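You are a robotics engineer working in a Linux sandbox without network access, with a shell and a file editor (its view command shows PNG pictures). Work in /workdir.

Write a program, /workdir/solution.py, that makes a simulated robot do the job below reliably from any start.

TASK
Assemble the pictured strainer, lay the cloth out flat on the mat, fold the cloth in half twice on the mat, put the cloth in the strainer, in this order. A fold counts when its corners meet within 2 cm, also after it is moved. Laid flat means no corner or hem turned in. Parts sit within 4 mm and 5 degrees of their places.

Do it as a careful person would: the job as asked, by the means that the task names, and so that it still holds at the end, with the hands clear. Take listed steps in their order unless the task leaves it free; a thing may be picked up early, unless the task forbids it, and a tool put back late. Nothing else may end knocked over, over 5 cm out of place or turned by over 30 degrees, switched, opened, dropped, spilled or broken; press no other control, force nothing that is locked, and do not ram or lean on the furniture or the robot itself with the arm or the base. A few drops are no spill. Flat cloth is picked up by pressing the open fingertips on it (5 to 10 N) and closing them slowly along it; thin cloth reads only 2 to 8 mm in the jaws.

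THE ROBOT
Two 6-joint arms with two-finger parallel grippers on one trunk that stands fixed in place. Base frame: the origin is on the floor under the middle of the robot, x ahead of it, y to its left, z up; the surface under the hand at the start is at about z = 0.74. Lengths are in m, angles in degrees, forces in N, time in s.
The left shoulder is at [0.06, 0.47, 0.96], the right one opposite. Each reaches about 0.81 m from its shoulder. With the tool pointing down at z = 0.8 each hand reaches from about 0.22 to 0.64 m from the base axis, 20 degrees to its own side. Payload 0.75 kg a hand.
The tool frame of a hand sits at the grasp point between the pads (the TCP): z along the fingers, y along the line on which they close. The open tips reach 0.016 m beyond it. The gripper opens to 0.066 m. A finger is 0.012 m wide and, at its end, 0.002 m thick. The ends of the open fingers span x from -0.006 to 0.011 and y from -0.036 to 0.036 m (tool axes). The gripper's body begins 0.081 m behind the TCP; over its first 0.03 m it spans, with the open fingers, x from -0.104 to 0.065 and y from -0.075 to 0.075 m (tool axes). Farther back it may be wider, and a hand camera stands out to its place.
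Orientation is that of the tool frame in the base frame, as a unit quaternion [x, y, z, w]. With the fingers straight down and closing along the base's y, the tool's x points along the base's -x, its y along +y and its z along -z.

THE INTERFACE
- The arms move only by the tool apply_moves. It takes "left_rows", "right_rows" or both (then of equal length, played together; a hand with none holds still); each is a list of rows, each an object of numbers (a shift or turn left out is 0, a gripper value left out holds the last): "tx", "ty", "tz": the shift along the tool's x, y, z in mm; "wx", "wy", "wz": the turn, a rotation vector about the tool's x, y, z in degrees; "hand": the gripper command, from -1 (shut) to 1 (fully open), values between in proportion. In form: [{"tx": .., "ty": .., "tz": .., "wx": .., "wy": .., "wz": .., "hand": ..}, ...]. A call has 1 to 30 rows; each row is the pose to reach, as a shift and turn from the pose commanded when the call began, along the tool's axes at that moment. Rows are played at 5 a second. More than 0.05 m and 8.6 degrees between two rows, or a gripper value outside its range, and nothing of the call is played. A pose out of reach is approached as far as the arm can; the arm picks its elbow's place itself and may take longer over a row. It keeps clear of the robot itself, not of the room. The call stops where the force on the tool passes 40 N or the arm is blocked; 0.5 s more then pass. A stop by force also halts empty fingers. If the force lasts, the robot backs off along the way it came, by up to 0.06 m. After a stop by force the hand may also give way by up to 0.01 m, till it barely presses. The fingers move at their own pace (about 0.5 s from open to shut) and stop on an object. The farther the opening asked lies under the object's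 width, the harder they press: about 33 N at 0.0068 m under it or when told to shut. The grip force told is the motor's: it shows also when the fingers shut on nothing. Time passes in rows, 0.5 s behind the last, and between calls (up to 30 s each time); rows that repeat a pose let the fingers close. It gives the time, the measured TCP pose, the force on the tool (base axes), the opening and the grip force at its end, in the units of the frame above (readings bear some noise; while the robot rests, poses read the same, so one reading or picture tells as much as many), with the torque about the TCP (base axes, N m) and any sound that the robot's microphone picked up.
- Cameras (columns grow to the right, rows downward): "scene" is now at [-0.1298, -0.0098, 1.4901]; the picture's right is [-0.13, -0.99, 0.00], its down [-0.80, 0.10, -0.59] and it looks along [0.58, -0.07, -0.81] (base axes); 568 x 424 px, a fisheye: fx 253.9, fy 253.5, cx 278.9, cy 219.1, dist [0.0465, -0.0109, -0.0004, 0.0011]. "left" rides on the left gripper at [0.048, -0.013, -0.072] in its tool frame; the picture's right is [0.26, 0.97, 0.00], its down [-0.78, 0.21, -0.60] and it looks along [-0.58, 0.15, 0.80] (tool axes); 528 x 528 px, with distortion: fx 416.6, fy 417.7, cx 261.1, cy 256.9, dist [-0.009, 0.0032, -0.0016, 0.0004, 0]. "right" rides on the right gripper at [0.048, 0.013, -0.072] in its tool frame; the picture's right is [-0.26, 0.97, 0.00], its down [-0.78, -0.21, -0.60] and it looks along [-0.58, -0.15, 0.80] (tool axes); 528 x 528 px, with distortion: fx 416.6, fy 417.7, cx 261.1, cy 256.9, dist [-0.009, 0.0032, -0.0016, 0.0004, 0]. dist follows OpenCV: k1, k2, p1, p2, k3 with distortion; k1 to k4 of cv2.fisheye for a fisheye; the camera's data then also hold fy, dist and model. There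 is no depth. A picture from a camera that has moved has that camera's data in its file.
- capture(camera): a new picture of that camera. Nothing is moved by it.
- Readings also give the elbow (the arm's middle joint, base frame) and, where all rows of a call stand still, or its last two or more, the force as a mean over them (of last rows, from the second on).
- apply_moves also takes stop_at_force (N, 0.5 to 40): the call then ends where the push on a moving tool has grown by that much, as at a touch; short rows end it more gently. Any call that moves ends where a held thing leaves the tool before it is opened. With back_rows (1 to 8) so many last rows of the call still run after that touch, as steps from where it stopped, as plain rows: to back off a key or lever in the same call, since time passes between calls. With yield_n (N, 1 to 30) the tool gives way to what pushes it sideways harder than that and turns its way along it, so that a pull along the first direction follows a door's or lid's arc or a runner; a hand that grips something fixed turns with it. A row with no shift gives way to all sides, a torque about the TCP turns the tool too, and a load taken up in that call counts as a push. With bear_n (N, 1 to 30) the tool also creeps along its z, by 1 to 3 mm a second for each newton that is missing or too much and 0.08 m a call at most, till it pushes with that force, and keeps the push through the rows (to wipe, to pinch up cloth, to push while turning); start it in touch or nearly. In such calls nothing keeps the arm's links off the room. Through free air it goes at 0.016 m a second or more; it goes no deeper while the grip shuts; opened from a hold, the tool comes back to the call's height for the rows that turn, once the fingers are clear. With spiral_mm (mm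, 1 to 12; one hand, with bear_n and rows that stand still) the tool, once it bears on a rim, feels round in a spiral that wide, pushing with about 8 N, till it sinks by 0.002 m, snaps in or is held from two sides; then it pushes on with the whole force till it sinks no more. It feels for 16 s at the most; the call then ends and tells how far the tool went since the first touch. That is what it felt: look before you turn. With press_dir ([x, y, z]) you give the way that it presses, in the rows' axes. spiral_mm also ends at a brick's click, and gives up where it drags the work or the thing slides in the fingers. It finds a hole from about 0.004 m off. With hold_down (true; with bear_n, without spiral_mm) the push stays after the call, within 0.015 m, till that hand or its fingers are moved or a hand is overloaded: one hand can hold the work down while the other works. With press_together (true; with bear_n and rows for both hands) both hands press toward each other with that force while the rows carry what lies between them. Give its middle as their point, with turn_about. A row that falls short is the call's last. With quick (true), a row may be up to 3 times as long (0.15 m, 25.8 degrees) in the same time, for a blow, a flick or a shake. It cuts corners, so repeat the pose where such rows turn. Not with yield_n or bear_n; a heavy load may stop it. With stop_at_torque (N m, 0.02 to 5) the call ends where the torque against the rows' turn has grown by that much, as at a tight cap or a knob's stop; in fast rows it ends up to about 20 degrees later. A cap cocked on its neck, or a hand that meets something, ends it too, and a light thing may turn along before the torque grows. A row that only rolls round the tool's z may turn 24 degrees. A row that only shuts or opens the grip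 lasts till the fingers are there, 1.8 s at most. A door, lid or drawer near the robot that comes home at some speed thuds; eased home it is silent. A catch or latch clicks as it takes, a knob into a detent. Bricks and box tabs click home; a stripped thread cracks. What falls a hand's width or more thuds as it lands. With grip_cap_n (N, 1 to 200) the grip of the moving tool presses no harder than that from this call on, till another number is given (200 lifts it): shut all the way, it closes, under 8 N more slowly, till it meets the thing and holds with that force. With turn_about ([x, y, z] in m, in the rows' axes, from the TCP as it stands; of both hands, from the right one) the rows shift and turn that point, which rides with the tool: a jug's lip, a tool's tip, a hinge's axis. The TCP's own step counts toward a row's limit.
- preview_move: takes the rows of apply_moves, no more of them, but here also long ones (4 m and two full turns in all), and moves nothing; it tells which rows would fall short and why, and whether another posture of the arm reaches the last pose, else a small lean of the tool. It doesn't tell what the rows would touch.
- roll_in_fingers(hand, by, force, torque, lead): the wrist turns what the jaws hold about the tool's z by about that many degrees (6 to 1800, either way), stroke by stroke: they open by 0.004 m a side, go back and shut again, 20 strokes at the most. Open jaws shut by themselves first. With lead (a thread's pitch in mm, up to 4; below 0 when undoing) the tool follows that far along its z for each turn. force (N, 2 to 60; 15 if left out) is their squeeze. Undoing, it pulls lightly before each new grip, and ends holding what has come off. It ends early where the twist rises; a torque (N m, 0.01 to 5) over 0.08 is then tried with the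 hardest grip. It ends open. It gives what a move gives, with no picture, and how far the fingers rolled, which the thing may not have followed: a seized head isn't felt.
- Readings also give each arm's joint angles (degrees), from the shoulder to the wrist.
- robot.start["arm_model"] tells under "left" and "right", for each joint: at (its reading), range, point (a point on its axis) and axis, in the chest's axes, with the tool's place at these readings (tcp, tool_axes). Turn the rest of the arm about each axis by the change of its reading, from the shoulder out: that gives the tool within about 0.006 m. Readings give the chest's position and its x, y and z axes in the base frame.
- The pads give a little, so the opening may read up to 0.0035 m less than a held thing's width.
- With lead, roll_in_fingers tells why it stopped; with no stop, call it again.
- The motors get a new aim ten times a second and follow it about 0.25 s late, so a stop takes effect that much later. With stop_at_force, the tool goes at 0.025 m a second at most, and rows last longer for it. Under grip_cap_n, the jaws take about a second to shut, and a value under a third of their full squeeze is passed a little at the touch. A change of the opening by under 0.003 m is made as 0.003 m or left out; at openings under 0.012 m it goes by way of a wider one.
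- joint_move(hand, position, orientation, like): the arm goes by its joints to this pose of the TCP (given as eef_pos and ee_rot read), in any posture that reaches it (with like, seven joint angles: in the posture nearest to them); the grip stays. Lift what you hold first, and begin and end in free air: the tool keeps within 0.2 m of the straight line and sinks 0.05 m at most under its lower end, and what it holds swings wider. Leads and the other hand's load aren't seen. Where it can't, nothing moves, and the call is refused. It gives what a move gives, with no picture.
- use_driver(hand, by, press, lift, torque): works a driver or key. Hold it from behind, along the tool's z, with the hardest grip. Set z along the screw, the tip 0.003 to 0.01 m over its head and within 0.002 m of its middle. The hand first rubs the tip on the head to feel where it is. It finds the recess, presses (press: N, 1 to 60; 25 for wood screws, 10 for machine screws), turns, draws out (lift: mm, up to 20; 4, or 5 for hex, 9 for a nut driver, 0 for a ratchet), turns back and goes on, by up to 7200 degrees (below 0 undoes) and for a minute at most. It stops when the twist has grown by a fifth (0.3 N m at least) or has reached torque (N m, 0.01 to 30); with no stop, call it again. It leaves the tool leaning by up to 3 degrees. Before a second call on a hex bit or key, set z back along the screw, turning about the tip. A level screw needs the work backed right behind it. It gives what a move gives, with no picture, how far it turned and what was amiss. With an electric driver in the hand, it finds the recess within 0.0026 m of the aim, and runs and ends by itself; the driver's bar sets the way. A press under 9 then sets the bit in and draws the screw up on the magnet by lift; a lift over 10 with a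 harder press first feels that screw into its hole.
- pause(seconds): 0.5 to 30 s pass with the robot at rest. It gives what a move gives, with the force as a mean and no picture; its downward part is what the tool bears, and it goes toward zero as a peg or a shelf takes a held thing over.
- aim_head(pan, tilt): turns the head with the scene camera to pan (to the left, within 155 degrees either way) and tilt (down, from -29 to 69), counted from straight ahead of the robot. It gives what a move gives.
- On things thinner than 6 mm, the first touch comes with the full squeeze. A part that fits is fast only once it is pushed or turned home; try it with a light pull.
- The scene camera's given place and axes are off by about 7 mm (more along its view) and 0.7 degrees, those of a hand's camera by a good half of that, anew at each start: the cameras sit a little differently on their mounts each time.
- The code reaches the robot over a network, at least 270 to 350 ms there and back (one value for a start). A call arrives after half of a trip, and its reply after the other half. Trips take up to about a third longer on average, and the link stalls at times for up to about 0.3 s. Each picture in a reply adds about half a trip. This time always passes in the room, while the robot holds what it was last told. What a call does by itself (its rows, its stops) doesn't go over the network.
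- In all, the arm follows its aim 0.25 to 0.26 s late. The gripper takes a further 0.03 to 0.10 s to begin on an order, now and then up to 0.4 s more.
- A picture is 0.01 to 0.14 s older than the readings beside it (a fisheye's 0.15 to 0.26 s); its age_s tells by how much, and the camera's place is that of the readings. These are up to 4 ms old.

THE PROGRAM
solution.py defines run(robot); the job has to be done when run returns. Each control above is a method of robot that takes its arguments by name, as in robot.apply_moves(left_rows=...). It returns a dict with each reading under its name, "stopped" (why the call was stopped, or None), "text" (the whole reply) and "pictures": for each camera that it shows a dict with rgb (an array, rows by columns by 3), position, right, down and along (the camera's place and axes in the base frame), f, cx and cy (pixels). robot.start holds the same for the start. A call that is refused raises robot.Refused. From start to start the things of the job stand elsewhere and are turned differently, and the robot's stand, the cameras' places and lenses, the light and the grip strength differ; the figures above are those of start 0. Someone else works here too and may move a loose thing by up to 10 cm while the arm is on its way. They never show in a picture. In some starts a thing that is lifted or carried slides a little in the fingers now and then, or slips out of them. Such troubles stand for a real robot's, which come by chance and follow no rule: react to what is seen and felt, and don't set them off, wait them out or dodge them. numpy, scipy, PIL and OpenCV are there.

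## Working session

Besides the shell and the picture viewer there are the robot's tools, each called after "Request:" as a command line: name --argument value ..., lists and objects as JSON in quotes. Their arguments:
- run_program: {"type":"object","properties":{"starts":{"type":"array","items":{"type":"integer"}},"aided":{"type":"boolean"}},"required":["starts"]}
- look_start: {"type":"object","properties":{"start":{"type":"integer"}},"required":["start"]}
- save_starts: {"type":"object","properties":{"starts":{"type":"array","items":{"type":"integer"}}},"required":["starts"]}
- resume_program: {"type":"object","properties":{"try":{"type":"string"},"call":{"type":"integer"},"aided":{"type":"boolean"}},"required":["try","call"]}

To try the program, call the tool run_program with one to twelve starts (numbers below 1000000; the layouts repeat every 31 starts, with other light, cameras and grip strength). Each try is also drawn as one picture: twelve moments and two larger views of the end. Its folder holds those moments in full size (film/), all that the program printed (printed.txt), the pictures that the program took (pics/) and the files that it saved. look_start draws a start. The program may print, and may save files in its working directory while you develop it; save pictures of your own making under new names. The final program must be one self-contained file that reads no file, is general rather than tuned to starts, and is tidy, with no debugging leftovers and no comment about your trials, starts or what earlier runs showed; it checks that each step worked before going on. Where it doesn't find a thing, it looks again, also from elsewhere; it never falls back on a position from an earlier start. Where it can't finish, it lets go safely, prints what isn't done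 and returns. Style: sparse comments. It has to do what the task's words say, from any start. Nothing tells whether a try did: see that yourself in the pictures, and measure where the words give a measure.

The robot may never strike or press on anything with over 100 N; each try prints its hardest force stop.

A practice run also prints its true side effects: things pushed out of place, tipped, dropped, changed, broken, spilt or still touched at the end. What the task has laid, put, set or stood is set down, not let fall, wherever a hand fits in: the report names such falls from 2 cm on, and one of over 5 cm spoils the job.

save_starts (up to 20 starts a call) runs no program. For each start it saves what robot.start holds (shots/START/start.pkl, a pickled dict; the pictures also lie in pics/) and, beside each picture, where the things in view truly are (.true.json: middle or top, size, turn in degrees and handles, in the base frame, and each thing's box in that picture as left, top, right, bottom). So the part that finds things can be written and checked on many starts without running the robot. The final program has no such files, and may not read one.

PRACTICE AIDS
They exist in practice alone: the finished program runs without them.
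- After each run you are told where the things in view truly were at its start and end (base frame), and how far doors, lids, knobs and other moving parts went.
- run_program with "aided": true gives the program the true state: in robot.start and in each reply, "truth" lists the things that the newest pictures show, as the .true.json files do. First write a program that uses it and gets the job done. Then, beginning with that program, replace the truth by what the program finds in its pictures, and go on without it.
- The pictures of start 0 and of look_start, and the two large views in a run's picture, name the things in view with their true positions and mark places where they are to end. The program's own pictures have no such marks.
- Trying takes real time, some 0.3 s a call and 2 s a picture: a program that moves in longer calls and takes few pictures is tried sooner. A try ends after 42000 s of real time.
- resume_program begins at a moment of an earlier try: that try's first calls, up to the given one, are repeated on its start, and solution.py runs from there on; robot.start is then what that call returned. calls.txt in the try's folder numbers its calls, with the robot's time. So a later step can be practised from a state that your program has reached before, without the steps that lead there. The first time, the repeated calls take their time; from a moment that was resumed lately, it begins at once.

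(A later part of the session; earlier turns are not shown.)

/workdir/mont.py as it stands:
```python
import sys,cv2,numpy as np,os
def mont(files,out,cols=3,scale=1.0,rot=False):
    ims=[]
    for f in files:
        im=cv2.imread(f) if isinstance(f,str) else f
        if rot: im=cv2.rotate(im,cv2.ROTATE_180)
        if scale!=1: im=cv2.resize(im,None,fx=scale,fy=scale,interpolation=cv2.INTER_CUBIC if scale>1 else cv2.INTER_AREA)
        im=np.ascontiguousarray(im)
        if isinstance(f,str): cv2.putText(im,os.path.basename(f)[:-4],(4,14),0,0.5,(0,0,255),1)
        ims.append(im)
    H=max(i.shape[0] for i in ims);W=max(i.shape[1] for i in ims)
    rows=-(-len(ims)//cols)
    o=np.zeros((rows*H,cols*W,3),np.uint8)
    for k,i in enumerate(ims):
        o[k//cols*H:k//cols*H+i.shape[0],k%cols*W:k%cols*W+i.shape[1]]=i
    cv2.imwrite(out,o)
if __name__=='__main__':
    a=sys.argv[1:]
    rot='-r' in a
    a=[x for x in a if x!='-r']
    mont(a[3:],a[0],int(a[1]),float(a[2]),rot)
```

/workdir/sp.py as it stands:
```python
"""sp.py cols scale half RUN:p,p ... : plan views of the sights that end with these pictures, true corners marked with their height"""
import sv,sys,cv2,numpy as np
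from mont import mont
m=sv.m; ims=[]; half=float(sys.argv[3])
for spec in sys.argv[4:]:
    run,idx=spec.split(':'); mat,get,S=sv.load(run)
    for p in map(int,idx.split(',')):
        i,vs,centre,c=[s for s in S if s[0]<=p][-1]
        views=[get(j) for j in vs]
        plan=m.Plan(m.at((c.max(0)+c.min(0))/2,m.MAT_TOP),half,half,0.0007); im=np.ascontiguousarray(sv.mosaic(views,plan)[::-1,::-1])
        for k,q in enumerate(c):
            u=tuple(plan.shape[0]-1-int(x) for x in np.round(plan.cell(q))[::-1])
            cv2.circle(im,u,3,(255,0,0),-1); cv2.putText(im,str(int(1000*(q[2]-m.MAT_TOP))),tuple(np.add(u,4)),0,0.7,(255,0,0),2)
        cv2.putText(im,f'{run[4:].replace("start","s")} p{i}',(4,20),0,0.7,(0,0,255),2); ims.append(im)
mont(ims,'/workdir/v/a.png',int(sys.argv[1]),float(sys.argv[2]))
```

```bash
cd /workdir; python3 sumr.py 026 | cut -c1-210; for d in runs/026_start*; do echo "== $d"; awk '/\] two /{f=1} f' $d/dbg.txt | grep -E "two |before|pass1|pass2|seeded|raised|gathered|hung|lifted|laid|opened|FOLD2|STOPPED|TROUBLE|^\[[0-9]* [0-9]*s p[0-9]*\] \[[0-9]" | sed '/FOLD2/q' | sed 's/array//g; s/ open [0-9.]* gaps.*most/ most/' | cut -c1-170; done > /tmp/o.txt; wc /tmp/o.txt
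```

```text
== runs/026_start0
21/p4 open 0.27 Cl off6 P1.8 kite0.53 tip 60 0.27 P2.1 str0.0>0.298 T
57/p9 open 0.55 H0Rlow (4.87 10. 5, 1) (6.31 2.9 4, 5) far-away P1.8/2.1 str0.0>0.222 T
81/p11 open 0.9 [z 12 1 22 18 sides 269 267 245 243 shear -5.7] H0Rlow (3.47 inf 1, 19) (3.47 inf 19, 1) (3.58 4.6 3, 1) near-away P1.8/2.1 T
103/p15 open 0.97 [z 1 1 11 1 sides 267 271 261 275 shear 1.9]
103/p15 FLAT open 0.97 D0 -4>0 P0.0/0.0 D1 4>11 P0.0/0.0
128/p19 SQUARED open 0.99 [z 1 1 4 1 sides 273 276 268 276 shear 1.1] D1 3>10 P0.0/0.0
144/p23 SQUARED open 1.0  [z 1 1 4 1 sides 273 276 270 276 shear 0.3] P2.1/2.1
162/p26 FOLD1 open 0.51 gaps [([-1, -4, -1], 3), ([2, -5, -1], 1)] most 276 z[1, 2, 4, 3] P3.4/23.9
191/p34 FOLD2 open 0.29 gaps [([-11, -7, 4], 5), ([27, 17, -1], 1)] most 40 z[5, 1, 1, 2] P4.7
208/p37 MOVED open 0.27 gaps [([-2, 18, 8], 9), ([25, 25, -19], 1)] most 40 z[20, 9, 1, 1]
208/p37 open 0.27
== runs/026_start2
22/p4 open 0.27 Cl off2 P1.1 P1.1 kite0.38 tip 6 0.25 kite0.46 tip 78 0.29 P2.2 F
65/p10 open 0.44 Cl off27 P7.9 kite0.32 tip 35 0.24 kite0.33 tip 36 0.24 kite0.34 tip 20 0.18 P0.0 P2.5 str0.0>0.222 T
116/p15 open 0.47 H0Rlow (6.48 4.6 19, 1) (6.55 10. 1, 12) (6.55 inf 12, 1) near-away STOP:slip P19.4/19.1 F
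131/p17 open 0.49 Cl off5 P2.2 kite0.26 kite0.25 tip 7 0.18 kite0.32 F
165/p24 open 0.32
== runs/026_start3
23/p4 open 0.29 Cl off59 P0.0 P0.0 F
43/p6 open 0.29 Cl off68 P2.7 kite0.22 kite0.31 tip 17 0.22 kite0.29 tip 28 0.19 STOP:slip P13.0 F
82/p13 open 0.33 Cl off53 P6.4 kite0.34 tip 83 0.23 P8.6 str0.0>0.268 T
122/p18 open 0.58 H0Rlow (4.22 10. 5, 1) far-away P2.1/2.1 T
142/p20 open 0.96 [z 1 2 1 8 sides 268 269 262 262 shear 4.2]
142/p20 FLAT open 0.96 D0 -12>0 P0.0/0.0 D1 12>19 P0.0/0.0
170/p24 SQUARED open 0.98 [z 1 2 1 6 sides 273 273 265 268 shear 3.1] D1 8>15 P0.0/0.0
183/p26 SQUARED open 0.98 [z 1 2 1 8 sides 273 273 269 271 shear 2.3] D1 6>13 P0.0/0.0
197/p28 SQUARED open 0.99 [z -1 2 1 8 sides 273 274 271 271 shear 1.8] D1 3>10 P0.0/0.0
211/p30 SQUARED open 1.0  [z -1 1 1 8 sides 272 274 271 272 shear 1.6] P2.1/2.1
230/p33 FOLD1 open 0.5 gaps [([2, -7, -3], 6), ([1, -8, -10], 1)] most 279 z[6, 1, 11, 9] P1.9/26.5
257/p40 FOLD2 open 0.27 gaps [([-31, -38, 4], 5), ([22, 59, -4], 2)] most 77 z[5, 6, 1, 2]
257/p40 open 0.27
== runs/026_start4
20/p4 open 0.28 Cl off3 P0.0 P0.0 F
39/p6 open 0.33 Cl off76 P1.7 kite0.37 tip 59 0.24 P2.1 str0.0>0.263 T
75/p11 open 0.62 H0Rlow (5.28 5.9 137, 1) (5.30 9.3 3, 137) (5.78 1.6 3, 11) far-away P2.0/2.2 T
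94/p13 open 0.97 [z 1 4 25 14 sides 276 262 250 263 shear -4.1] H0Rlow (2.39 5.0 1, 0) near-away P2.2/2.2 T
113/p15 open 0.97 [z 1 1 14 16 sides 262 263 274 258 shear 2.9]
113/p15 FLAT open 0.97 D0 -7>0 P0.0/0.0 D1 7>14 P0.0/0.0
135/p17 SQUARED open 1.0  [z 1 1 9 13 sides 273 274 277 269 shear 0.3] P2.0/2.2
153/p20 FOLD1 open 0.52 gaps [([0, -5, -2], 1), ([0, 2, -2], 1)] most 279 z[3, 3, 1, 1] P3.6/26.0
182/p28 FOLD2 open 0.28 gaps [([0, 2, -1], 4), ([-7, 12, 0], 2)] most 15 z[2, 2, 4, 5] P0.0 P0.0 P0.0
205/p30 MOVED open 0.27 gaps [([-9, 10, -2], 2), ([1, 2, -1], 4)] most 15 z[4, 2, 4, 5]
205/p30 open 0.27
== runs/026_start6
23/p4 open 0.23 Cl off1 P2.3 kite0.38 tip 71 0.22 P2.0 str0.0>0.246 T
55/p7 open 0.49 H0Rlow (6.02 10. 0, 41) far-away P1.6/2.7 str0.0>0.186 T
78/p9 open 0.81 [z 1 1 3 1 sides 186 273 165 255 shear 5.8] H0Rlow (6.31 5.1 2, 39) (6.76 inf 2, 30) (6.76 7.5 30, 2) (6.80 inf 34, 39) (6.80 10. 39, 34) near-away P2.3/2.0 str0.0>0.218 T
101/p11 open 0.84 [z 16 5 25 17 sides 178 265 197 242 shear -2.4] H1Rlow (6.24 10. 36, 41) (6.24 inf 41, 36) (7.72 7.3 16, 13) (7.72 inf 13, 16) (8.07 3.3 16, 41) far-away P7.2/3.9 T
121/p13 open 0.82 [z 17 4 14 12 sides 180 271 190 250 shear -2.4] H1Rlow (4.65 inf 40, 36) (4.65 8.2 36, 40) (5.50 8.4 36, 43) (5.50 inf 43, 36) near-away P7.0/2.2 T
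141/p15 open 0.83 [z -3 1 1 11 sides 265 258 263 206 shear 3.0] H0Rlow (4.13 4.5 1, 3) near-away P2.3/2.3 T
160/p17 open 0.98 [z 8 1 15 16 sides 275 268 269 249 shear 2.5]
== runs/026_start7
23/p4 open 0.25 Cl off2 P2.8 kite0.39 tip 47 0.24 kite0.58 tip 74 0.27 P2.5 str0.0>0.284 T
64/p10 open 0.56 H0Rlow (4.61 10. 5, 3) far-away STOP:slip P5.6/6.8 F
83/p14 open 0.55 H0Rlow (6.60 9.9 8, 4) far-away P1.9/4.0 T
108/p18 open 0.97 [z 2 9 2 18 sides 275 255 258 265 shear 2.2]
108/p18 FLAT open 0.97 D0 -4>0 P0.0/0.0 D1 4>11 P0.0/0.0
133/p22 SQUARED open 0.99 [z 1 9 4 14 sides 275 268 264 271 shear 2.1] D1 3>10 P0.0/0.0
148/p26 SQUARED open 1.0  [z 1 9 4 14 sides 276 270 268 271 shear 1.4] P2.2/2.2
166/p29 FOLD1 open 0.53 gaps [([-2, -5, -12], 3), ([-2, -6, -3], 1)] most 279 z[3, 1, 4, 15] P3.9/26.3
196/p37 FOLD2 open 0.27 gaps [([-23, -15, 5], 8), ([-4, -5, 6], 19)] most 27 z[8, 13, 3, 19] P6.4
213/p40 MOVED open 0.27 gaps [([9, 0, 11], 18), ([-6, -2, 8], 14)] most 34 z[7, 14, 6, 18]
213/p40 open 0.27
== runs/026_start8
21/p4 open 0.35 Cl off1 P1.4 kite0.52 tip 80 0.29 P2.2 str0.0>0.314 T
56/p9 open 0.62 H0Rlow (4.62 3.1 2, 5) far-away P1.9/1.9 T
80/p13 open 0.96 [z 1 2 15 1 sides 274 267 249 261 shear 1.3]
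80/p13 FLAT open 0.96 D0 -2>0 P0.0/0.0 D1 2>0 P0.0/0.0
106/p17 SQUARED open 0.97 [z 1 2 8 1 sides 273 270 255 261 shear 2.1] P2.2/2.2
124/p20 FOLD1 open 0.51 gaps [([-1, 3, -5], 1), ([10, -4, -6], 12)] most 271 z[1, 6, 18, 12] P4.3/24.6
147/p27 FOLD2 open 0.28 gaps [([21, -3, 11], 12), ([29, 14, -7], 3)] most 43 z[3, 12, 1, 10] P3.0
164/p30 MOVED open 0.26 gaps [([-66, 23, 18], 19), ([-25, -2, 9], 10)] most 72 z[10, 19, 1, 1]
164/p30 open 0.26 Cl off126 P3.5 kite0.26 tip 28 0.17 kite0.33 tip 83 0.19 kite0.3 tip 22 0.18 P0.8 P1.6 str0.0>0.259 T
226/p37 open 0.51
== runs/026_start9
21/p4 open 0.27 Cl off3 P2.1 kite0.45 tip 16 0.20 kite0.3 tip 20 0.34 kite0.26 tip 23 0.30 P2.4 str0.0>0.338 T
68/p11 open 0.5 H0Rlow (4.95 5.6 5, 3) (5.52 2.9 3, 3) far-away STOP:slip P6.0/11.4 F
83/p13 open 0.5 H0Rlow (5.37 2.9 1, 0) far-away P2.1/8.1 T
106/p17 open 0.53 Cl off20 P1.5 kite0.44 tip 51 0.24 kite0.43 tip 50 0.27 P8.4 str0.0>0.294 T
148/p23 open 0.57 H0Rlow (6.61 4.1 1, 5) far-away P1.5/2.4 T
169/p25 open 0.95 [z 5 1 1 1 sides 270 265 268 258 shear 0.1]
169/p25 FLAT open 0.95 D1 -2>0 P0.0/0.0 D0 2>0 P0.0/0.0
191/p27 SQUARED open 0.97 [z 4 1 1 2 sides 272 268 270 269 shear 0.1] D0 4>10 P0.0/0.0
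204/p29 SQUARED open 0.98 [z 3 1 1 2 sides 272 269 272 272 shear 1.2] P2.1/2.4
222/p32 FOLD1 open 0.5 gaps [([-3, -2, -6], 1), ([-6, -9, -1], 2)] most 280 z[2, 1, 7, 3] P3.9/25.8
252/p40 FOLD2 open 0.27 gaps [([-17, 17, -8], 1), ([5, 8, -4], 8)] most 27 z[1, 9, 12, 8] P5.4
269/p43 MOVED open 0.26 gaps [([22, 35, -16], 1), ([-17, 11, -2], 1)] most 44 z[1, 3, 17, 1]
269/p43 open 0.26
== runs/026_start10
20/p4 open 0.25 Cl off3 P2.4 kite0.4 tip 15 0.19 P1.4 str0.0>0.215 T
56/p9 open 0.85 [z 1 3 1 1 sides 230 187 274 251 shear 3.8] H0Rlow (3.07 3.1 1, 1) far-away P1.8/2.4 T
76/p11 open 0.98 [z 1 1 2 1 sides 271 268 270 266 shear 0.5]
76/p11 FLAT open 0.98 D0 -0>0 P0.0/0.0 D1 0>0 P0.0/0.0
98/p13 SQUARED open 0.99 [z 1 1 2 1 sides 272 272 273 274 shear 0.5] P2.4/2.1
117/p16 FOLD1 open 0.52 gaps [([-2, -2, -1], 5), ([0, -4, -3], 5)] most 275 z[6, 5, 5, 8] P2.4/26.2
143/p23 FOLD2 open 0.28 gaps [([-4, -8, 9], 10), ([6, 35, 0], 1)] most 94 z[1, 1, 10, 1]
143/p23 open 0.28 Cl off1 P2.4 kite0.53 tip 56 0.30 P2.1 str0.0>0.314 T
177/p28 open 0.65 H0Rlow (3.64 3.1 3, 3) far-away P2.1/1.0 P3.2 T
202/p30 open 0.93 [z 1 3 5 1 sides 271 250 270 262 shear -0.9]
== runs/026_start11
20/p4 open 0.23 Cl off1 P2.1 kite0.37 tip 18 0.18 kite0.35 tip 81 0.28 P2.1 str0.0>0.298 T
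62/p10 open 0.51 H0Rlow (3.99 6.2 6, 2) far-away P9.3/1.7 T
85/p14 open 0.97 [z 1 4 1 12 sides 270 264 260 268 shear -4.5]
85/p14 FLAT open 0.97 D1 -10>0 P0.0/0.0 D0 10>17 P0.0/0.0
110/p18 SQUARED open 0.99 [z 1 3 3 7 sides 272 272 270 270 shear -2.3] D0 7>14 P0.0/0.0
127/p22 SQUARED open 1.0  [z 1 3 3 6 sides 273 274 274 273 shear -1.3] D0 4>11 P0.0/0.0
141/p24 SQUARED open 0.99 [z 1 3 3 5 sides 272 274 273 272 shear -1.4] D0 5>12 P0.0/0.0
154/p26 SQUARED open 0.98 [z 1 3 3 5 sides 271 273 274 274 shear -1.1] P2.1/2.1
172/p29 FOLD1 open 0.52 gaps [([-1, 6, -2], 6), ([2, 8, -2], 1)] most 281 z[1, 6, 8, 3] P3.8/25.6
196/p36 FOLD2 open 0.27 gaps [([12, -4, -8], 1), ([-8, 5, -8], 2)] most 19 z[9, 2, 1, 10] P4.9
213/p39 MOVED open 0.29 gaps [([16, -1, 4], 5), ([54, 13, 0], 1)] most 92 z[1, 1, 1, 5]
213/p39 open 0.29
 130 1758 9667 /tmp/o.txt
```

```bash
cd /workdir && cat /tmp/o.txt
```

```text
== runs/026_start0
[162 340s p26] two B 6.8968
[162 340s p26] before most 276 [[364, -130, 1], [362, -125, 2], [365, 146, 4], [364, 142, 3]]
[169 356s p26] pass1 most 235 [[365, -111, 1], [362, -104, 1], [358, 124, 3], [356, 119, 3]]
[169 356s p26] [23.9, 3.4] [([380.3, -39.7,   8.6]), ([483.3, -39. ,   2.1])]
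[175 363s p27] pass2 most 197 [[355, -97, 1], [352, -84, 2], [346, 100, 3], [345, 94, 2]]
[175 363s p27] [26.0, 3.4] [([386.2, -40.9,   8.6]), ([482.1, -40.3,  17.4])]
[177 365s p28] gathered most 177 [[349, -84, 1], [346, -69, 2], [343, 93, 3], [343, 87, 2]]
[177 365s p28] [3.9, 3.4] [([385.5, -42.1,   8.4]), ([482.3, -40.5,  30.2])]
[179 368s p29] hung most 36 [[371, 6, 13], [360, -2, 33], [367, 31, 19], [371, 17, 13]]
[179 368s p29] [3.9, 3.4] [([380.7, -39.2, 115.6]), ([481.2, -40.3, 145.6])]
[182 374s p30] lifted most 28 [[298, 107, 17], [301, 120, 39], [316, 110, 22], [307, 105, 16]]
[182 374s p30] [3.9, 3.4]
[184 381s p31] laid most 32 [[301, 98, 5], [324, 120, 1], [310, 107, 1], [306, 105, 2]]
[184 381s p31] [3.9, 3.4] [([403.9,  50. ,  11.9]), ([434.2, -48.9,  12. ])]
[186 383s p32] opened most 38 [[298, 97, 5], [325, 124, 1], [308, 107, 1], [304, 104, 2]]
[191 392s p34] FOLD2 most 40 [[321, 117, 5], [355, 139, 1], [332, 124, 1], [328, 122, 2]]
== runs/026_start10
[117 243s p16] two D 3.1694
[117 243s p16] before most 275 [[362, 151, 6], [360, 149, 5], [358, -124, 5], [358, -120, 8]]
[124 258s p16] pass1 most 232 [[354, 129, 4], [353, 126, 4], [354, -103, 5], [355, -99, 7]]
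[124 258s p16] [26.2, 2.4] [([374.3, -40.2,   7.7]), ([478.8, -40.1,   2.8])]
[126 260s p17] seeded most 225 [[350, 123, 4], [349, 120, 3], [354, -102, 5], [352, -93, 7]]
[126 260s p17] [13.3, 2.1] [([374.3, -39.9,   7.7]), ([479.5, -38.7,   8.4])]
[129 264s p18] raised most 237 [[359, 130, 5], [357, 127, 4], [364, -107, 5], [362, -98, 8]]
[129 264s p18] [22.0, 2.1] [([377.6, -38.4,  11.3]), ([479.5, -40.1,  34.1])]
[133 274s p19] hung most 66 [[382, 51, 60], [403, 20, 29], [409, 0, 27], [370, 5, 60]]
[136 280s p20] lifted most 66 [[318, 87, 54], [304, 48, 27], [283, 37, 27], [280, 86, 55]]
[136 280s p20] [66.1, 1.8]
[138 287s p21] laid most 94 [[313, 87, 1], [286, 43, 1], [282, 35, 10], [318, 122, 1]]
[139 289s p21] opened most 94 [[311, 87, 1], [284, 43, 1], [280, 35, 10], [317, 122, 1]]
[143 297s p23] FOLD2 most 94 [[311, 87, 1], [284, 43, 1], [280, 35, 10], [317, 122, 1]]
== runs/026_start11
[172 354s p29] two A 7.3084
[172 354s p29] before most 281 [[355, 125, 1], [358, -150, 6], [359, -156, 8], [353, 117, 3]]
[180 379s p29] pass1 most 253 [[378, 117, 1], [368, -130, 6], [371, -136, 8], [373, 107, 3]]
[180 379s p29] [3.8, 25.6] [([478.7,  39.9,   4. ]), ([364.6,  37.9,   8.1])]
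[182 381s p30] gathered most 234 [[372, 109, 1], [358, -119, 5], [359, -125, 8], [366, 97, 3]]
[182 381s p30] [3.8, 3.6] [([480.6,  38.6,   5.8]), ([364.5,  37.1,   8. ])]
[184 385s p31] hung most 28 [[392, -7, 9], [381, -17, 20], [386, -31, 24], [380, -4, 24]]
[184 385s p31] [3.8, 3.6] [([475.9,  37.5, 151.2]), ([362.3,  36.4, 134. ])]
[187 391s p32] lifted most 28 [[285, -25, 10], [301, -32, 21], [310, -30, 23], [282, -34, 27]]
[187 391s p32] [3.8, 3.0]
[189 397s p33] laid most 16 [[302, -28, 8], [314, -33, 1], [316, -34, 1], [316, -34, 9]]
[189 397s p33] [4.0, 3.0] [([426.7, 129.3,  11.1]), ([422.8,  18.2,  13.3])]
[191 399s p34] opened most 15 [[305, -31, 8], [317, -35, 1], [318, -37, 1], [318, -37, 9]]
[196 408s p36] FOLD2 most 19 [[312, -36, 9], [322, -38, 2], [324, -40, 1], [330, -43, 10]]
== runs/026_start2
== runs/026_start3
[230 492s p33] two D 3.3569
[230 492s p33] before most 279 [[369, -130, 6], [369, 141, 1], [368, 149, 11], [367, -123, 9]]
[237 508s p33] pass1 most 247 [[371, -119, 6], [364, 119, 1], [364, 128, 10], [365, -104, 7]]
[237 508s p33] [26.5, 1.9] [([386.1, -39.5,   8. ]), ([488.2, -41.5,   4.5])]
[239 510s p34] seeded most 245 [[372, -122, 6], [361, 113, 1], [361, 123, 10], [359, -94, 5]]
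[239 510s p34] [14.1, 1.9] [([385.8, -39.3,   7.8]), ([490.5, -42. ,   7.9])]
[242 514s p35] raised most 253 [[388, -127, 6], [370, 118, 1], [370, 126, 11], [372, -101, 5]]
[242 514s p35] [22.2, 1.9] [([389.8, -38.1,  12.9]), ([489.1, -41.2,  34.6])]
[247 527s p36] hung most 59 [[431, -5, 21], [417, 20, 29], [414, 19, 60], [388, -10, 62]]
[250 533s p37] lifted most 61 [[296, 27, 21], [317, 40, 27], [315, 56, 51], [292, 79, 53]]
[250 533s p37] [66.0, 1.8]
[252 540s p38] laid most 78 [[283, 37, 6], [296, 47, 7], [317, 74, 1], [321, 104, 1]]
[253 542s p38] opened most 77 [[283, 37, 5], [296, 47, 7], [316, 74, 1], [320, 104, 1]]
[257 549s p40] FOLD2 most 77 [[287, 33, 5], [299, 44, 6], [318, 70, 1], [321, 102, 2]]
== runs/026_start4
[153 328s p20] two B 6.6805
[153 328s p20] before most 279 [[354, 135, 3], [356, -137, 3], [356, -142, 1], [354, 137, 1]]
[160 342s p20] pass1 most 237 [[347, 112, 3], [355, -118, 3], [354, -122, 1], [347, 115, 1]]
[160 342s p20] [3.6, 26.0] [([473.1,  44.7,   1.4]), ([369.6,  42.7,   7.3])]
[166 349s p21] pass2 most 191 [[335, 89, 3], [340, -96, 3], [339, -100, 1], [334, 91, 1]]
[166 349s p21] [3.6, 25.1] [([473.1,  44.2,  15.1]), ([374. ,  42.4,   7.3])]
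[168 351s p22] gathered most 170 [[331, 78, 2], [334, -84, 3], [333, -87, 1], [332, 83, 1]]
[168 351s p22] [3.6, 7.1] [([473.1,  44.7,  28.8]), ([373.9,  42.6,   7.2])]
[170 354s p23] hung most 19 [[352, 0, 28], [362, -11, 21], [362, -4, 12], [362, -2, 12]]
[170 354s p23] [3.6, 3.9] [([471.9,  44. , 145.5]), ([368.3,  41.2, 116.6])]
[173 360s p24] lifted most 22 [[290, -49, 29], [305, -37, 22], [296, -35, 15], [293, -33, 14]]
[173 360s p24] [3.6, 3.9]
[175 367s p25] laid most 20 [[316, -51, 1], [308, -34, 2], [304, -34, 3], [303, -37, 4]]
[175 367s p25] [3.6, 4.1] [([434.8, 115.8,  12.4]), ([402.2,  15.2,  14.3])]
[177 369s p26] opened most 15 [[316, -52, 2], [312, -38, 1], [308, -39, 3], [307, -42, 4]]
[182 378s p28] FOLD2 most 15 [[343, -65, 2], [336, -53, 2], [332, -55, 4], [332, -57, 5]]
== runs/026_start6
== runs/026_start7
[166 354s p29] two B 7.6231
[166 354s p29] before most 279 [[356, -127, 3], [354, 146, 1], [356, 152, 4], [358, -122, 15]]
[174 370s p29] pass1 most 238 [[350, -105, 2], [350, 126, 1], [352, 133, 4], [354, -101, 14]]
[174 370s p29] [26.3, 3.9] [([369. , -43.2,   8. ]), ([475.4, -42.1,   5.2])]
[180 377s p30] pass2 most 210 [[350, -99, 4], [338, 104, 1], [339, 111, 4], [355, -96, 14]]
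[180 377s p30] [25.5, 3.9] [([373.1, -43.2,   7.9]), ([474.1, -42.1,  18.3])]
[182 379s p31] gathered most 192 [[348, -91, 4], [337, 95, 1], [336, 101, 4], [349, -80, 14]]
[182 379s p31] [5.9, 3.9] [([373. , -43.1,   8. ]), ([473.8, -42.3,  30.5])]
[184 382s p32] hung most 48 [[381, 6, 3], [366, 12, 17], [365, 36, 19], [374, -12, 20]]
[184 382s p32] [4.1, 3.9] [([370.5, -40.1, 117.4]), ([472.1, -41.6, 149.6])]
[187 389s p33] lifted most 50 [[277, 96, 5], [285, 112, 20], [312, 112, 19], [262, 106, 23]]
[187 389s p33] [4.1, 3.9]
[189 396s p34] laid most 28 [[291, 93, 7], [310, 108, 12], [311, 112, 2], [305, 102, 19]]
[189 396s p34] [4.2, 3.9] [([401.8,  47.6,  14.6]), ([435.6, -51.2,  13.3])]
[191 398s p35] opened most 27 [[291, 95, 7], [309, 110, 12], [311, 114, 3], [307, 104, 19]]
[196 407s p37] FOLD2 most 27 [[316, 117, 8], [337, 128, 13], [339, 132, 3], [333, 123, 19]]
== runs/026_start8
[124 257s p20] two A 7.04
[124 257s p20] before most 271 [[355, -125, 1], [356, -128, 6], [355, 143, 18], [365, 139, 12]]
[131 276s p20] pass1 most 244 [[360, -107, 1], [360, -109, 6], [373, 135, 18], [383, 131, 13]]
[131 276s p20] [24.6, 4.3] [([360.9, -45.5,   6.9]), ([470.2, -40.9,   1.6])]
[133 279s p21] gathered most 232 [[350, -95, 1], [354, -101, 4], [366, 127, 17], [383, 130, 12]]
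[133 279s p21] [3.0, 4.3] [([360.7, -44.8,   7.2]), ([471.4, -40.2,   1.9])]
[135 283s p22] hung most 50 [[363, -5, 25], [363, -28, 30], [360, 4, 16], [383, 8, 1]]
[135 283s p22] [3.0, 4.3] [([361.4, -43.7, 135.9]), ([470.9, -38.5, 139.2])]
[138 289s p23] lifted most 39 [[293, 102, 25], [285, 105, 28], [296, 104, 16], [302, 80, 1]]
[138 289s p23] [2.7, 4.1]
[140 295s p24] laid most 32 [[315, 100, 3], [315, 102, 10], [308, 104, 1], [290, 82, 10]]
[140 295s p24] [2.7, 4.1] [([423.5,  54. ,  14.1]), ([427.8, -54.7,  11.9])]
[142 298s p25] opened most 31 [[319, 103, 3], [318, 106, 10], [312, 108, 1], [294, 86, 10]]
[147 307s p27] FOLD2 most 43 [[324, 99, 3], [334, 105, 12], [313, 108, 1], [295, 86, 10]]
== runs/026_start9
[222 493s p32] two B 6.3712
[222 493s p32] before most 280 [[366, -116, 2], [370, 162, 1], [373, 164, 7], [372, -107, 3]]
[230 510s p32] pass1 most 238 [[360, -93, 1], [374, 145, 1], [376, 145, 6], [367, -84, 3]]
[230 510s p32] [3.9, 25.8] [([489.1,  25.4,   3.5]), ([384.5,  29. ,   8.2])]
[236 517s p33] pass2 most 202 [[354, -77, 1], [362, 125, 1], [363, 125, 5], [361, -68, 3]]
[236 517s p33] [3.9, 26.1] [([488.1,  27.5,  18.9]), ([388.3,  28.4,   7.7])]
[238 519s p34] gathered most 183 [[349, -66, 2], [358, 114, 1], [359, 117, 6], [357, -58, 3]]
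[238 519s p34] [3.9, 4.2] [([487.6,  28.1,  30.6]), ([388.4,  28.9,   7.8])]
[240 522s p35] hung most 47 [[390, 7, 1], [378, 36, 11], [378, 50, 17], [384, 17, 20]]
[240 522s p35] [3.9, 4.2] [([486.8,  26.6, 146.4]), ([382.8,  28.1, 115.2])]
[243 528s p36] lifted most 40 [[316, -24, 4], [298, -40, 16], [282, -40, 21], [308, -31, 26]]
[243 528s p36] [3.9, 4.2]
[245 534s p37] laid most 26 [[293, -25, 1], [305, -42, 9], [305, -44, 13], [315, -37, 8]]
[245 534s p37] [3.9, 4.2] [([433.5,  74.7,  12.2]), ([403.4, -26.3,  12.6])]
[247 536s p38] opened most 25 [[297, -28, 1], [310, -44, 9], [310, -45, 13], [318, -39, 8]]
[252 545s p40] FOLD2 most 27 [[311, -39, 1], [328, -56, 9], [329, -57, 12], [334, -49, 8]]
```

```bash
cd /workdir && pics() { ls runs/026_start$1/pics/*.png | grep -v /000_ | sed -n "$2"; }; python3 mont.py v/a.png 5 0.7 $(pics 4 '21,25p') $(pics 0 '27,31p') $(pics 7 '30,34p') $(pics 9 '33,37p')
```

```text
(no output)
```

View /workdir/v/a.png

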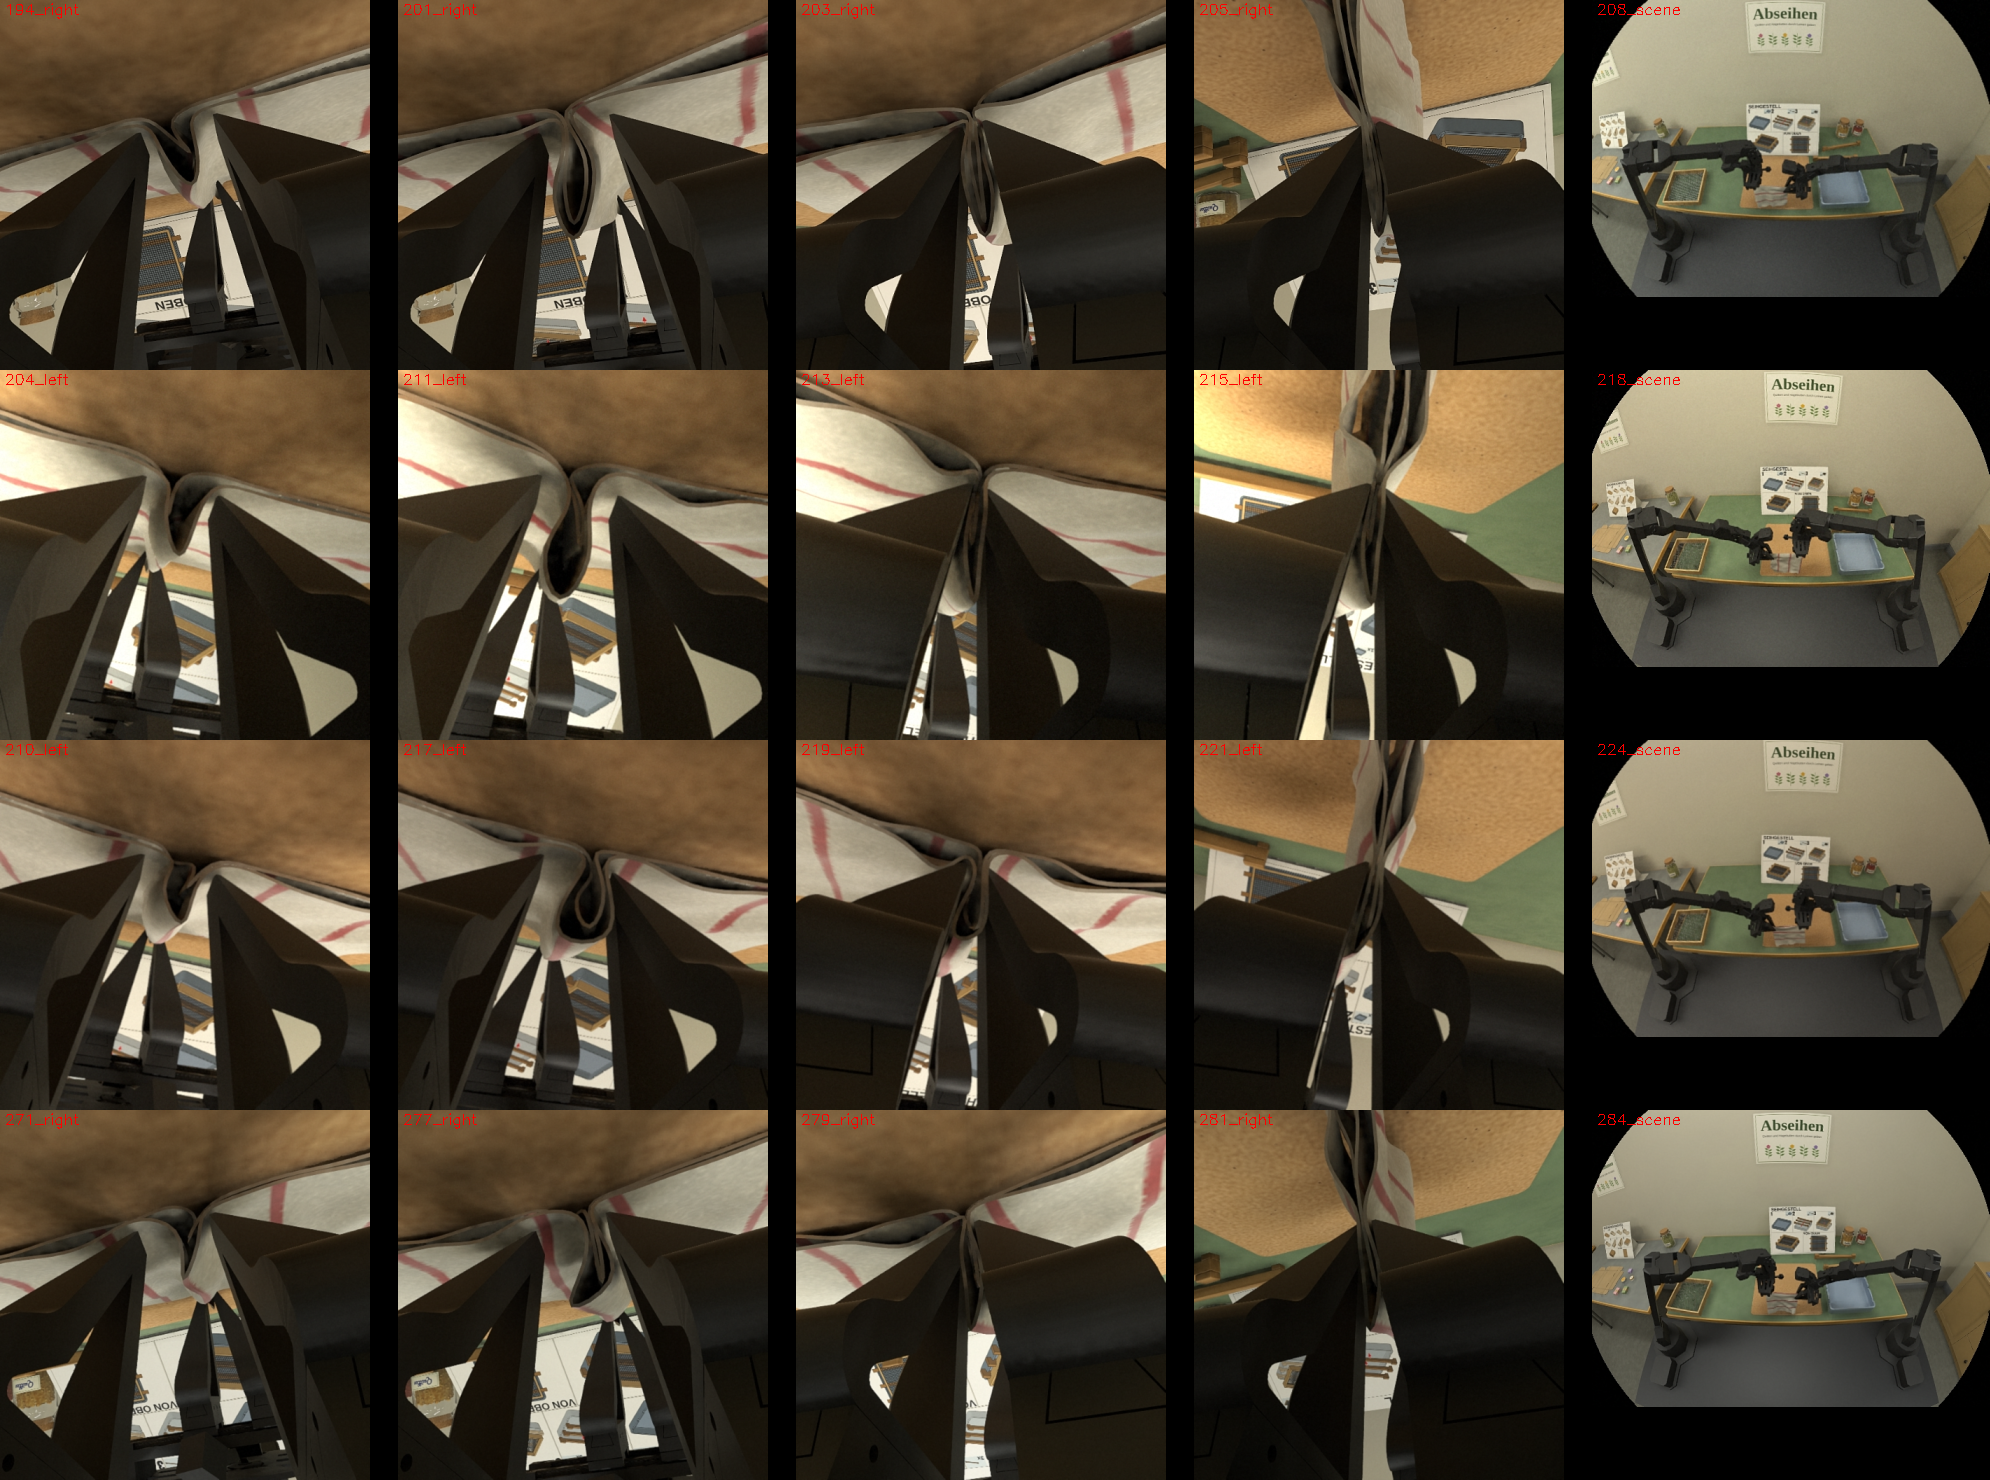

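```bash
cd /workdir && for d in runs/026_start{0,4,7,8,9,11}; do echo "== $d"; awk '/\] FOLD2 /{f=1} f' $d/dbg.txt | grep -E "FOLD2|STOW|pinched|gathered|lifted|laid|opened|MOVED|STOPPED|TROUBLE" | sed '/MOVED/q' | sed 's/array//g; s/ open [0-9.]* gaps.*most/ most/' | cut -c1-150; done; pics() { ls runs/026_start$1/pics/*.png | grep -v /000_ | sed -n "$2"; }; python3 sp.py 4 1.6 0.14 026_start4:28 026_start11:36,39 026_start9:40,43 026_start7:37,40 026_start0:34
```

```text
== runs/026_start0
[191 392s p34] FOLD2 most 40 [[321, 117, 5], [355, 139, 1], [332, 124, 1], [328, 122, 2]]
[191 392s p34] STOW tip 0.055 -45
[198 407s p34] pinched [('right', 0.0047, ([10. , -5.8,  2.6]))] [55]
[198 407s p34] gathered most 39 [[325, 114, 5], [358, 135, 2], [336, 122, 1], [332, 120, 2]]
[201 415s p34] lifted most 38 [[298, 43, 44], [311, 71, 51], [329, 64, 37], [316, 56, 39]]
[203 420s p35] laid most 40 [[323, 21, 20], [345, 44, 9], [348, 46, 1], [347, 26, 1]]
[204 422s p35] opened most 40 [[322, 22, 20], [345, 45, 9], [347, 47, 1], [347, 27, 1]]
[208 428s p37] MOVED most 40 [[322, 22, 20], [345, 45, 9], [347, 47, 1], [347, 27, 1]]
== runs/026_start4
[182 378s p28] FOLD2 most 15 [[343, -65, 2], [336, -53, 2], [332, -55, 4], [332, -57, 5]]
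[182 378s p28] STOW tip 0.042 45
[189 392s p28] pinched [('left', 0.0, ([12.3, 18. , -0.3]))] [42]
[195 401s p28] pinched [('left', 0.0, ([13.8, 20.2,  0.3]))] [54]
[200 408s p28] pinched [('left', 0.0, ([14.2, 19.7,  0.9]))] [66]
[201 410s p28] opened most 15 [[326, -91, 4], [317, -81, 2], [314, -82, 4], [313, -84, 5]]
[205 416s p30] MOVED most 15 [[326, -91, 4], [317, -81, 2], [314, -82, 4], [313, -84, 5]]
== runs/026_start7
[196 407s p37] FOLD2 most 27 [[316, 117, 8], [337, 128, 13], [339, 132, 3], [333, 123, 19]]
[196 407s p37] STOW tip 0.042 -45
[203 422s p37] pinched [('right', 0.0064, ([10.4, -5.8,  2.8]))] [42]
[203 422s p37] gathered most 27 [[330, 109, 8], [351, 120, 13], [353, 124, 3], [347, 114, 19]]
[206 430s p37] lifted most 45 [[313, 76, 50], [323, 95, 58], [342, 87, 55], [300, 102, 61]]
[208 436s p38] laid most 34 [[343, 41, 6], [369, 53, 14], [375, 55, 6], [351, 42, 19]]
[209 437s p38] opened most 34 [[343, 41, 7], [369, 53, 14], [375, 55, 6], [352, 41, 18]]
[213 444s p40] MOVED most 34 [[343, 41, 7], [369, 53, 14], [375, 55, 6], [352, 41, 18]]
== runs/026_start8
[147 307s p27] FOLD2 most 43 [[324, 99, 3], [334, 105, 12], [313, 108, 1], [295, 86, 10]]
[147 307s p27] STOW tip 0.066 -45
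[154 321s p27] pinched [('right', 0.003, ([ 8. , -5.1,  2.3]))] [66]
[154 321s p27] gathered most 43 [[325, 101, 3], [335, 105, 12], [313, 112, 1], [295, 90, 10]]
[157 329s p27] lifted most 66 [[306, 62, 40], [302, 80, 42], [356, 50, 15], [323, 53, 14]]
[159 334s p28] laid most 70 [[326, 36, 13], [323, 36, 22], [387, 16, 1], [350, 40, 1]]
[160 336s p28] opened most 72 [[325, 38, 10], [321, 39, 19], [387, 16, 1], [350, 40, 1]]
[164 342s p30] MOVED most 72 [[325, 38, 10], [321, 39, 19], [387, 16, 1], [350, 40, 1]]
== runs/026_start9
[252 545s p40] FOLD2 most 27 [[311, -39, 1], [328, -56, 9], [329, -57, 12], [334, -49, 8]]
[252 545s p40] STOW tip 0.055 45
[259 560s p40] pinched [('left', 0.0054, ([9.5, 6.6, 2.9]))] [55]
[259 560s p40] gathered most 26 [[315, -33, 1], [331, -50, 9], [332, -50, 13], [338, -43, 8]]
[262 568s p40] lifted most 39 [[312, -80, 35], [322, -92, 40], [318, -109, 49], [339, -76, 49]]
[264 574s p41] laid most 44 [[339, -52, 1], [356, -64, 3], [359, -76, 18], [381, -41, 1]]
[265 575s p41] opened most 44 [[338, -53, 1], [356, -64, 3], [359, -76, 17], [381, -41, 1]]
[269 582s p43] MOVED most 44 [[338, -53, 1], [355, -64, 3], [359, -76, 17], [381, -41, 1]]
== runs/026_start11
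[196 408s p36] FOLD2 most 19 [[312, -36, 9], [322, -38, 2], [324, -40, 1], [330, -43, 10]]
[196 408s p36] STOW tip 0.066 45
[203 423s p36] pinched [('left', 0.0049, ([5.4, 3.6, 1.9]))] [66]
[203 423s p36] gathered most 19 [[310, -36, 8], [320, -39, 2], [321, -41, 1], [328, -43, 10]]
[206 431s p36] lifted most 62 [[319, -34, 35], [340, -66, 33], [369, -70, 42], [323, -51, 51]]
[208 436s p37] laid most 92 [[314, -41, 1], [351, -68, 1], [405, -56, 1], [330, -41, 5]]
[209 438s p37] opened most 92 [[314, -42, 1], [351, -69, 1], [405, -56, 1], [330, -43, 5]]
[213 444s p39] MOVED most 92 [[314, -42, 1], [351, -69, 1], [405, -56, 1], [330, -43, 5]]
```

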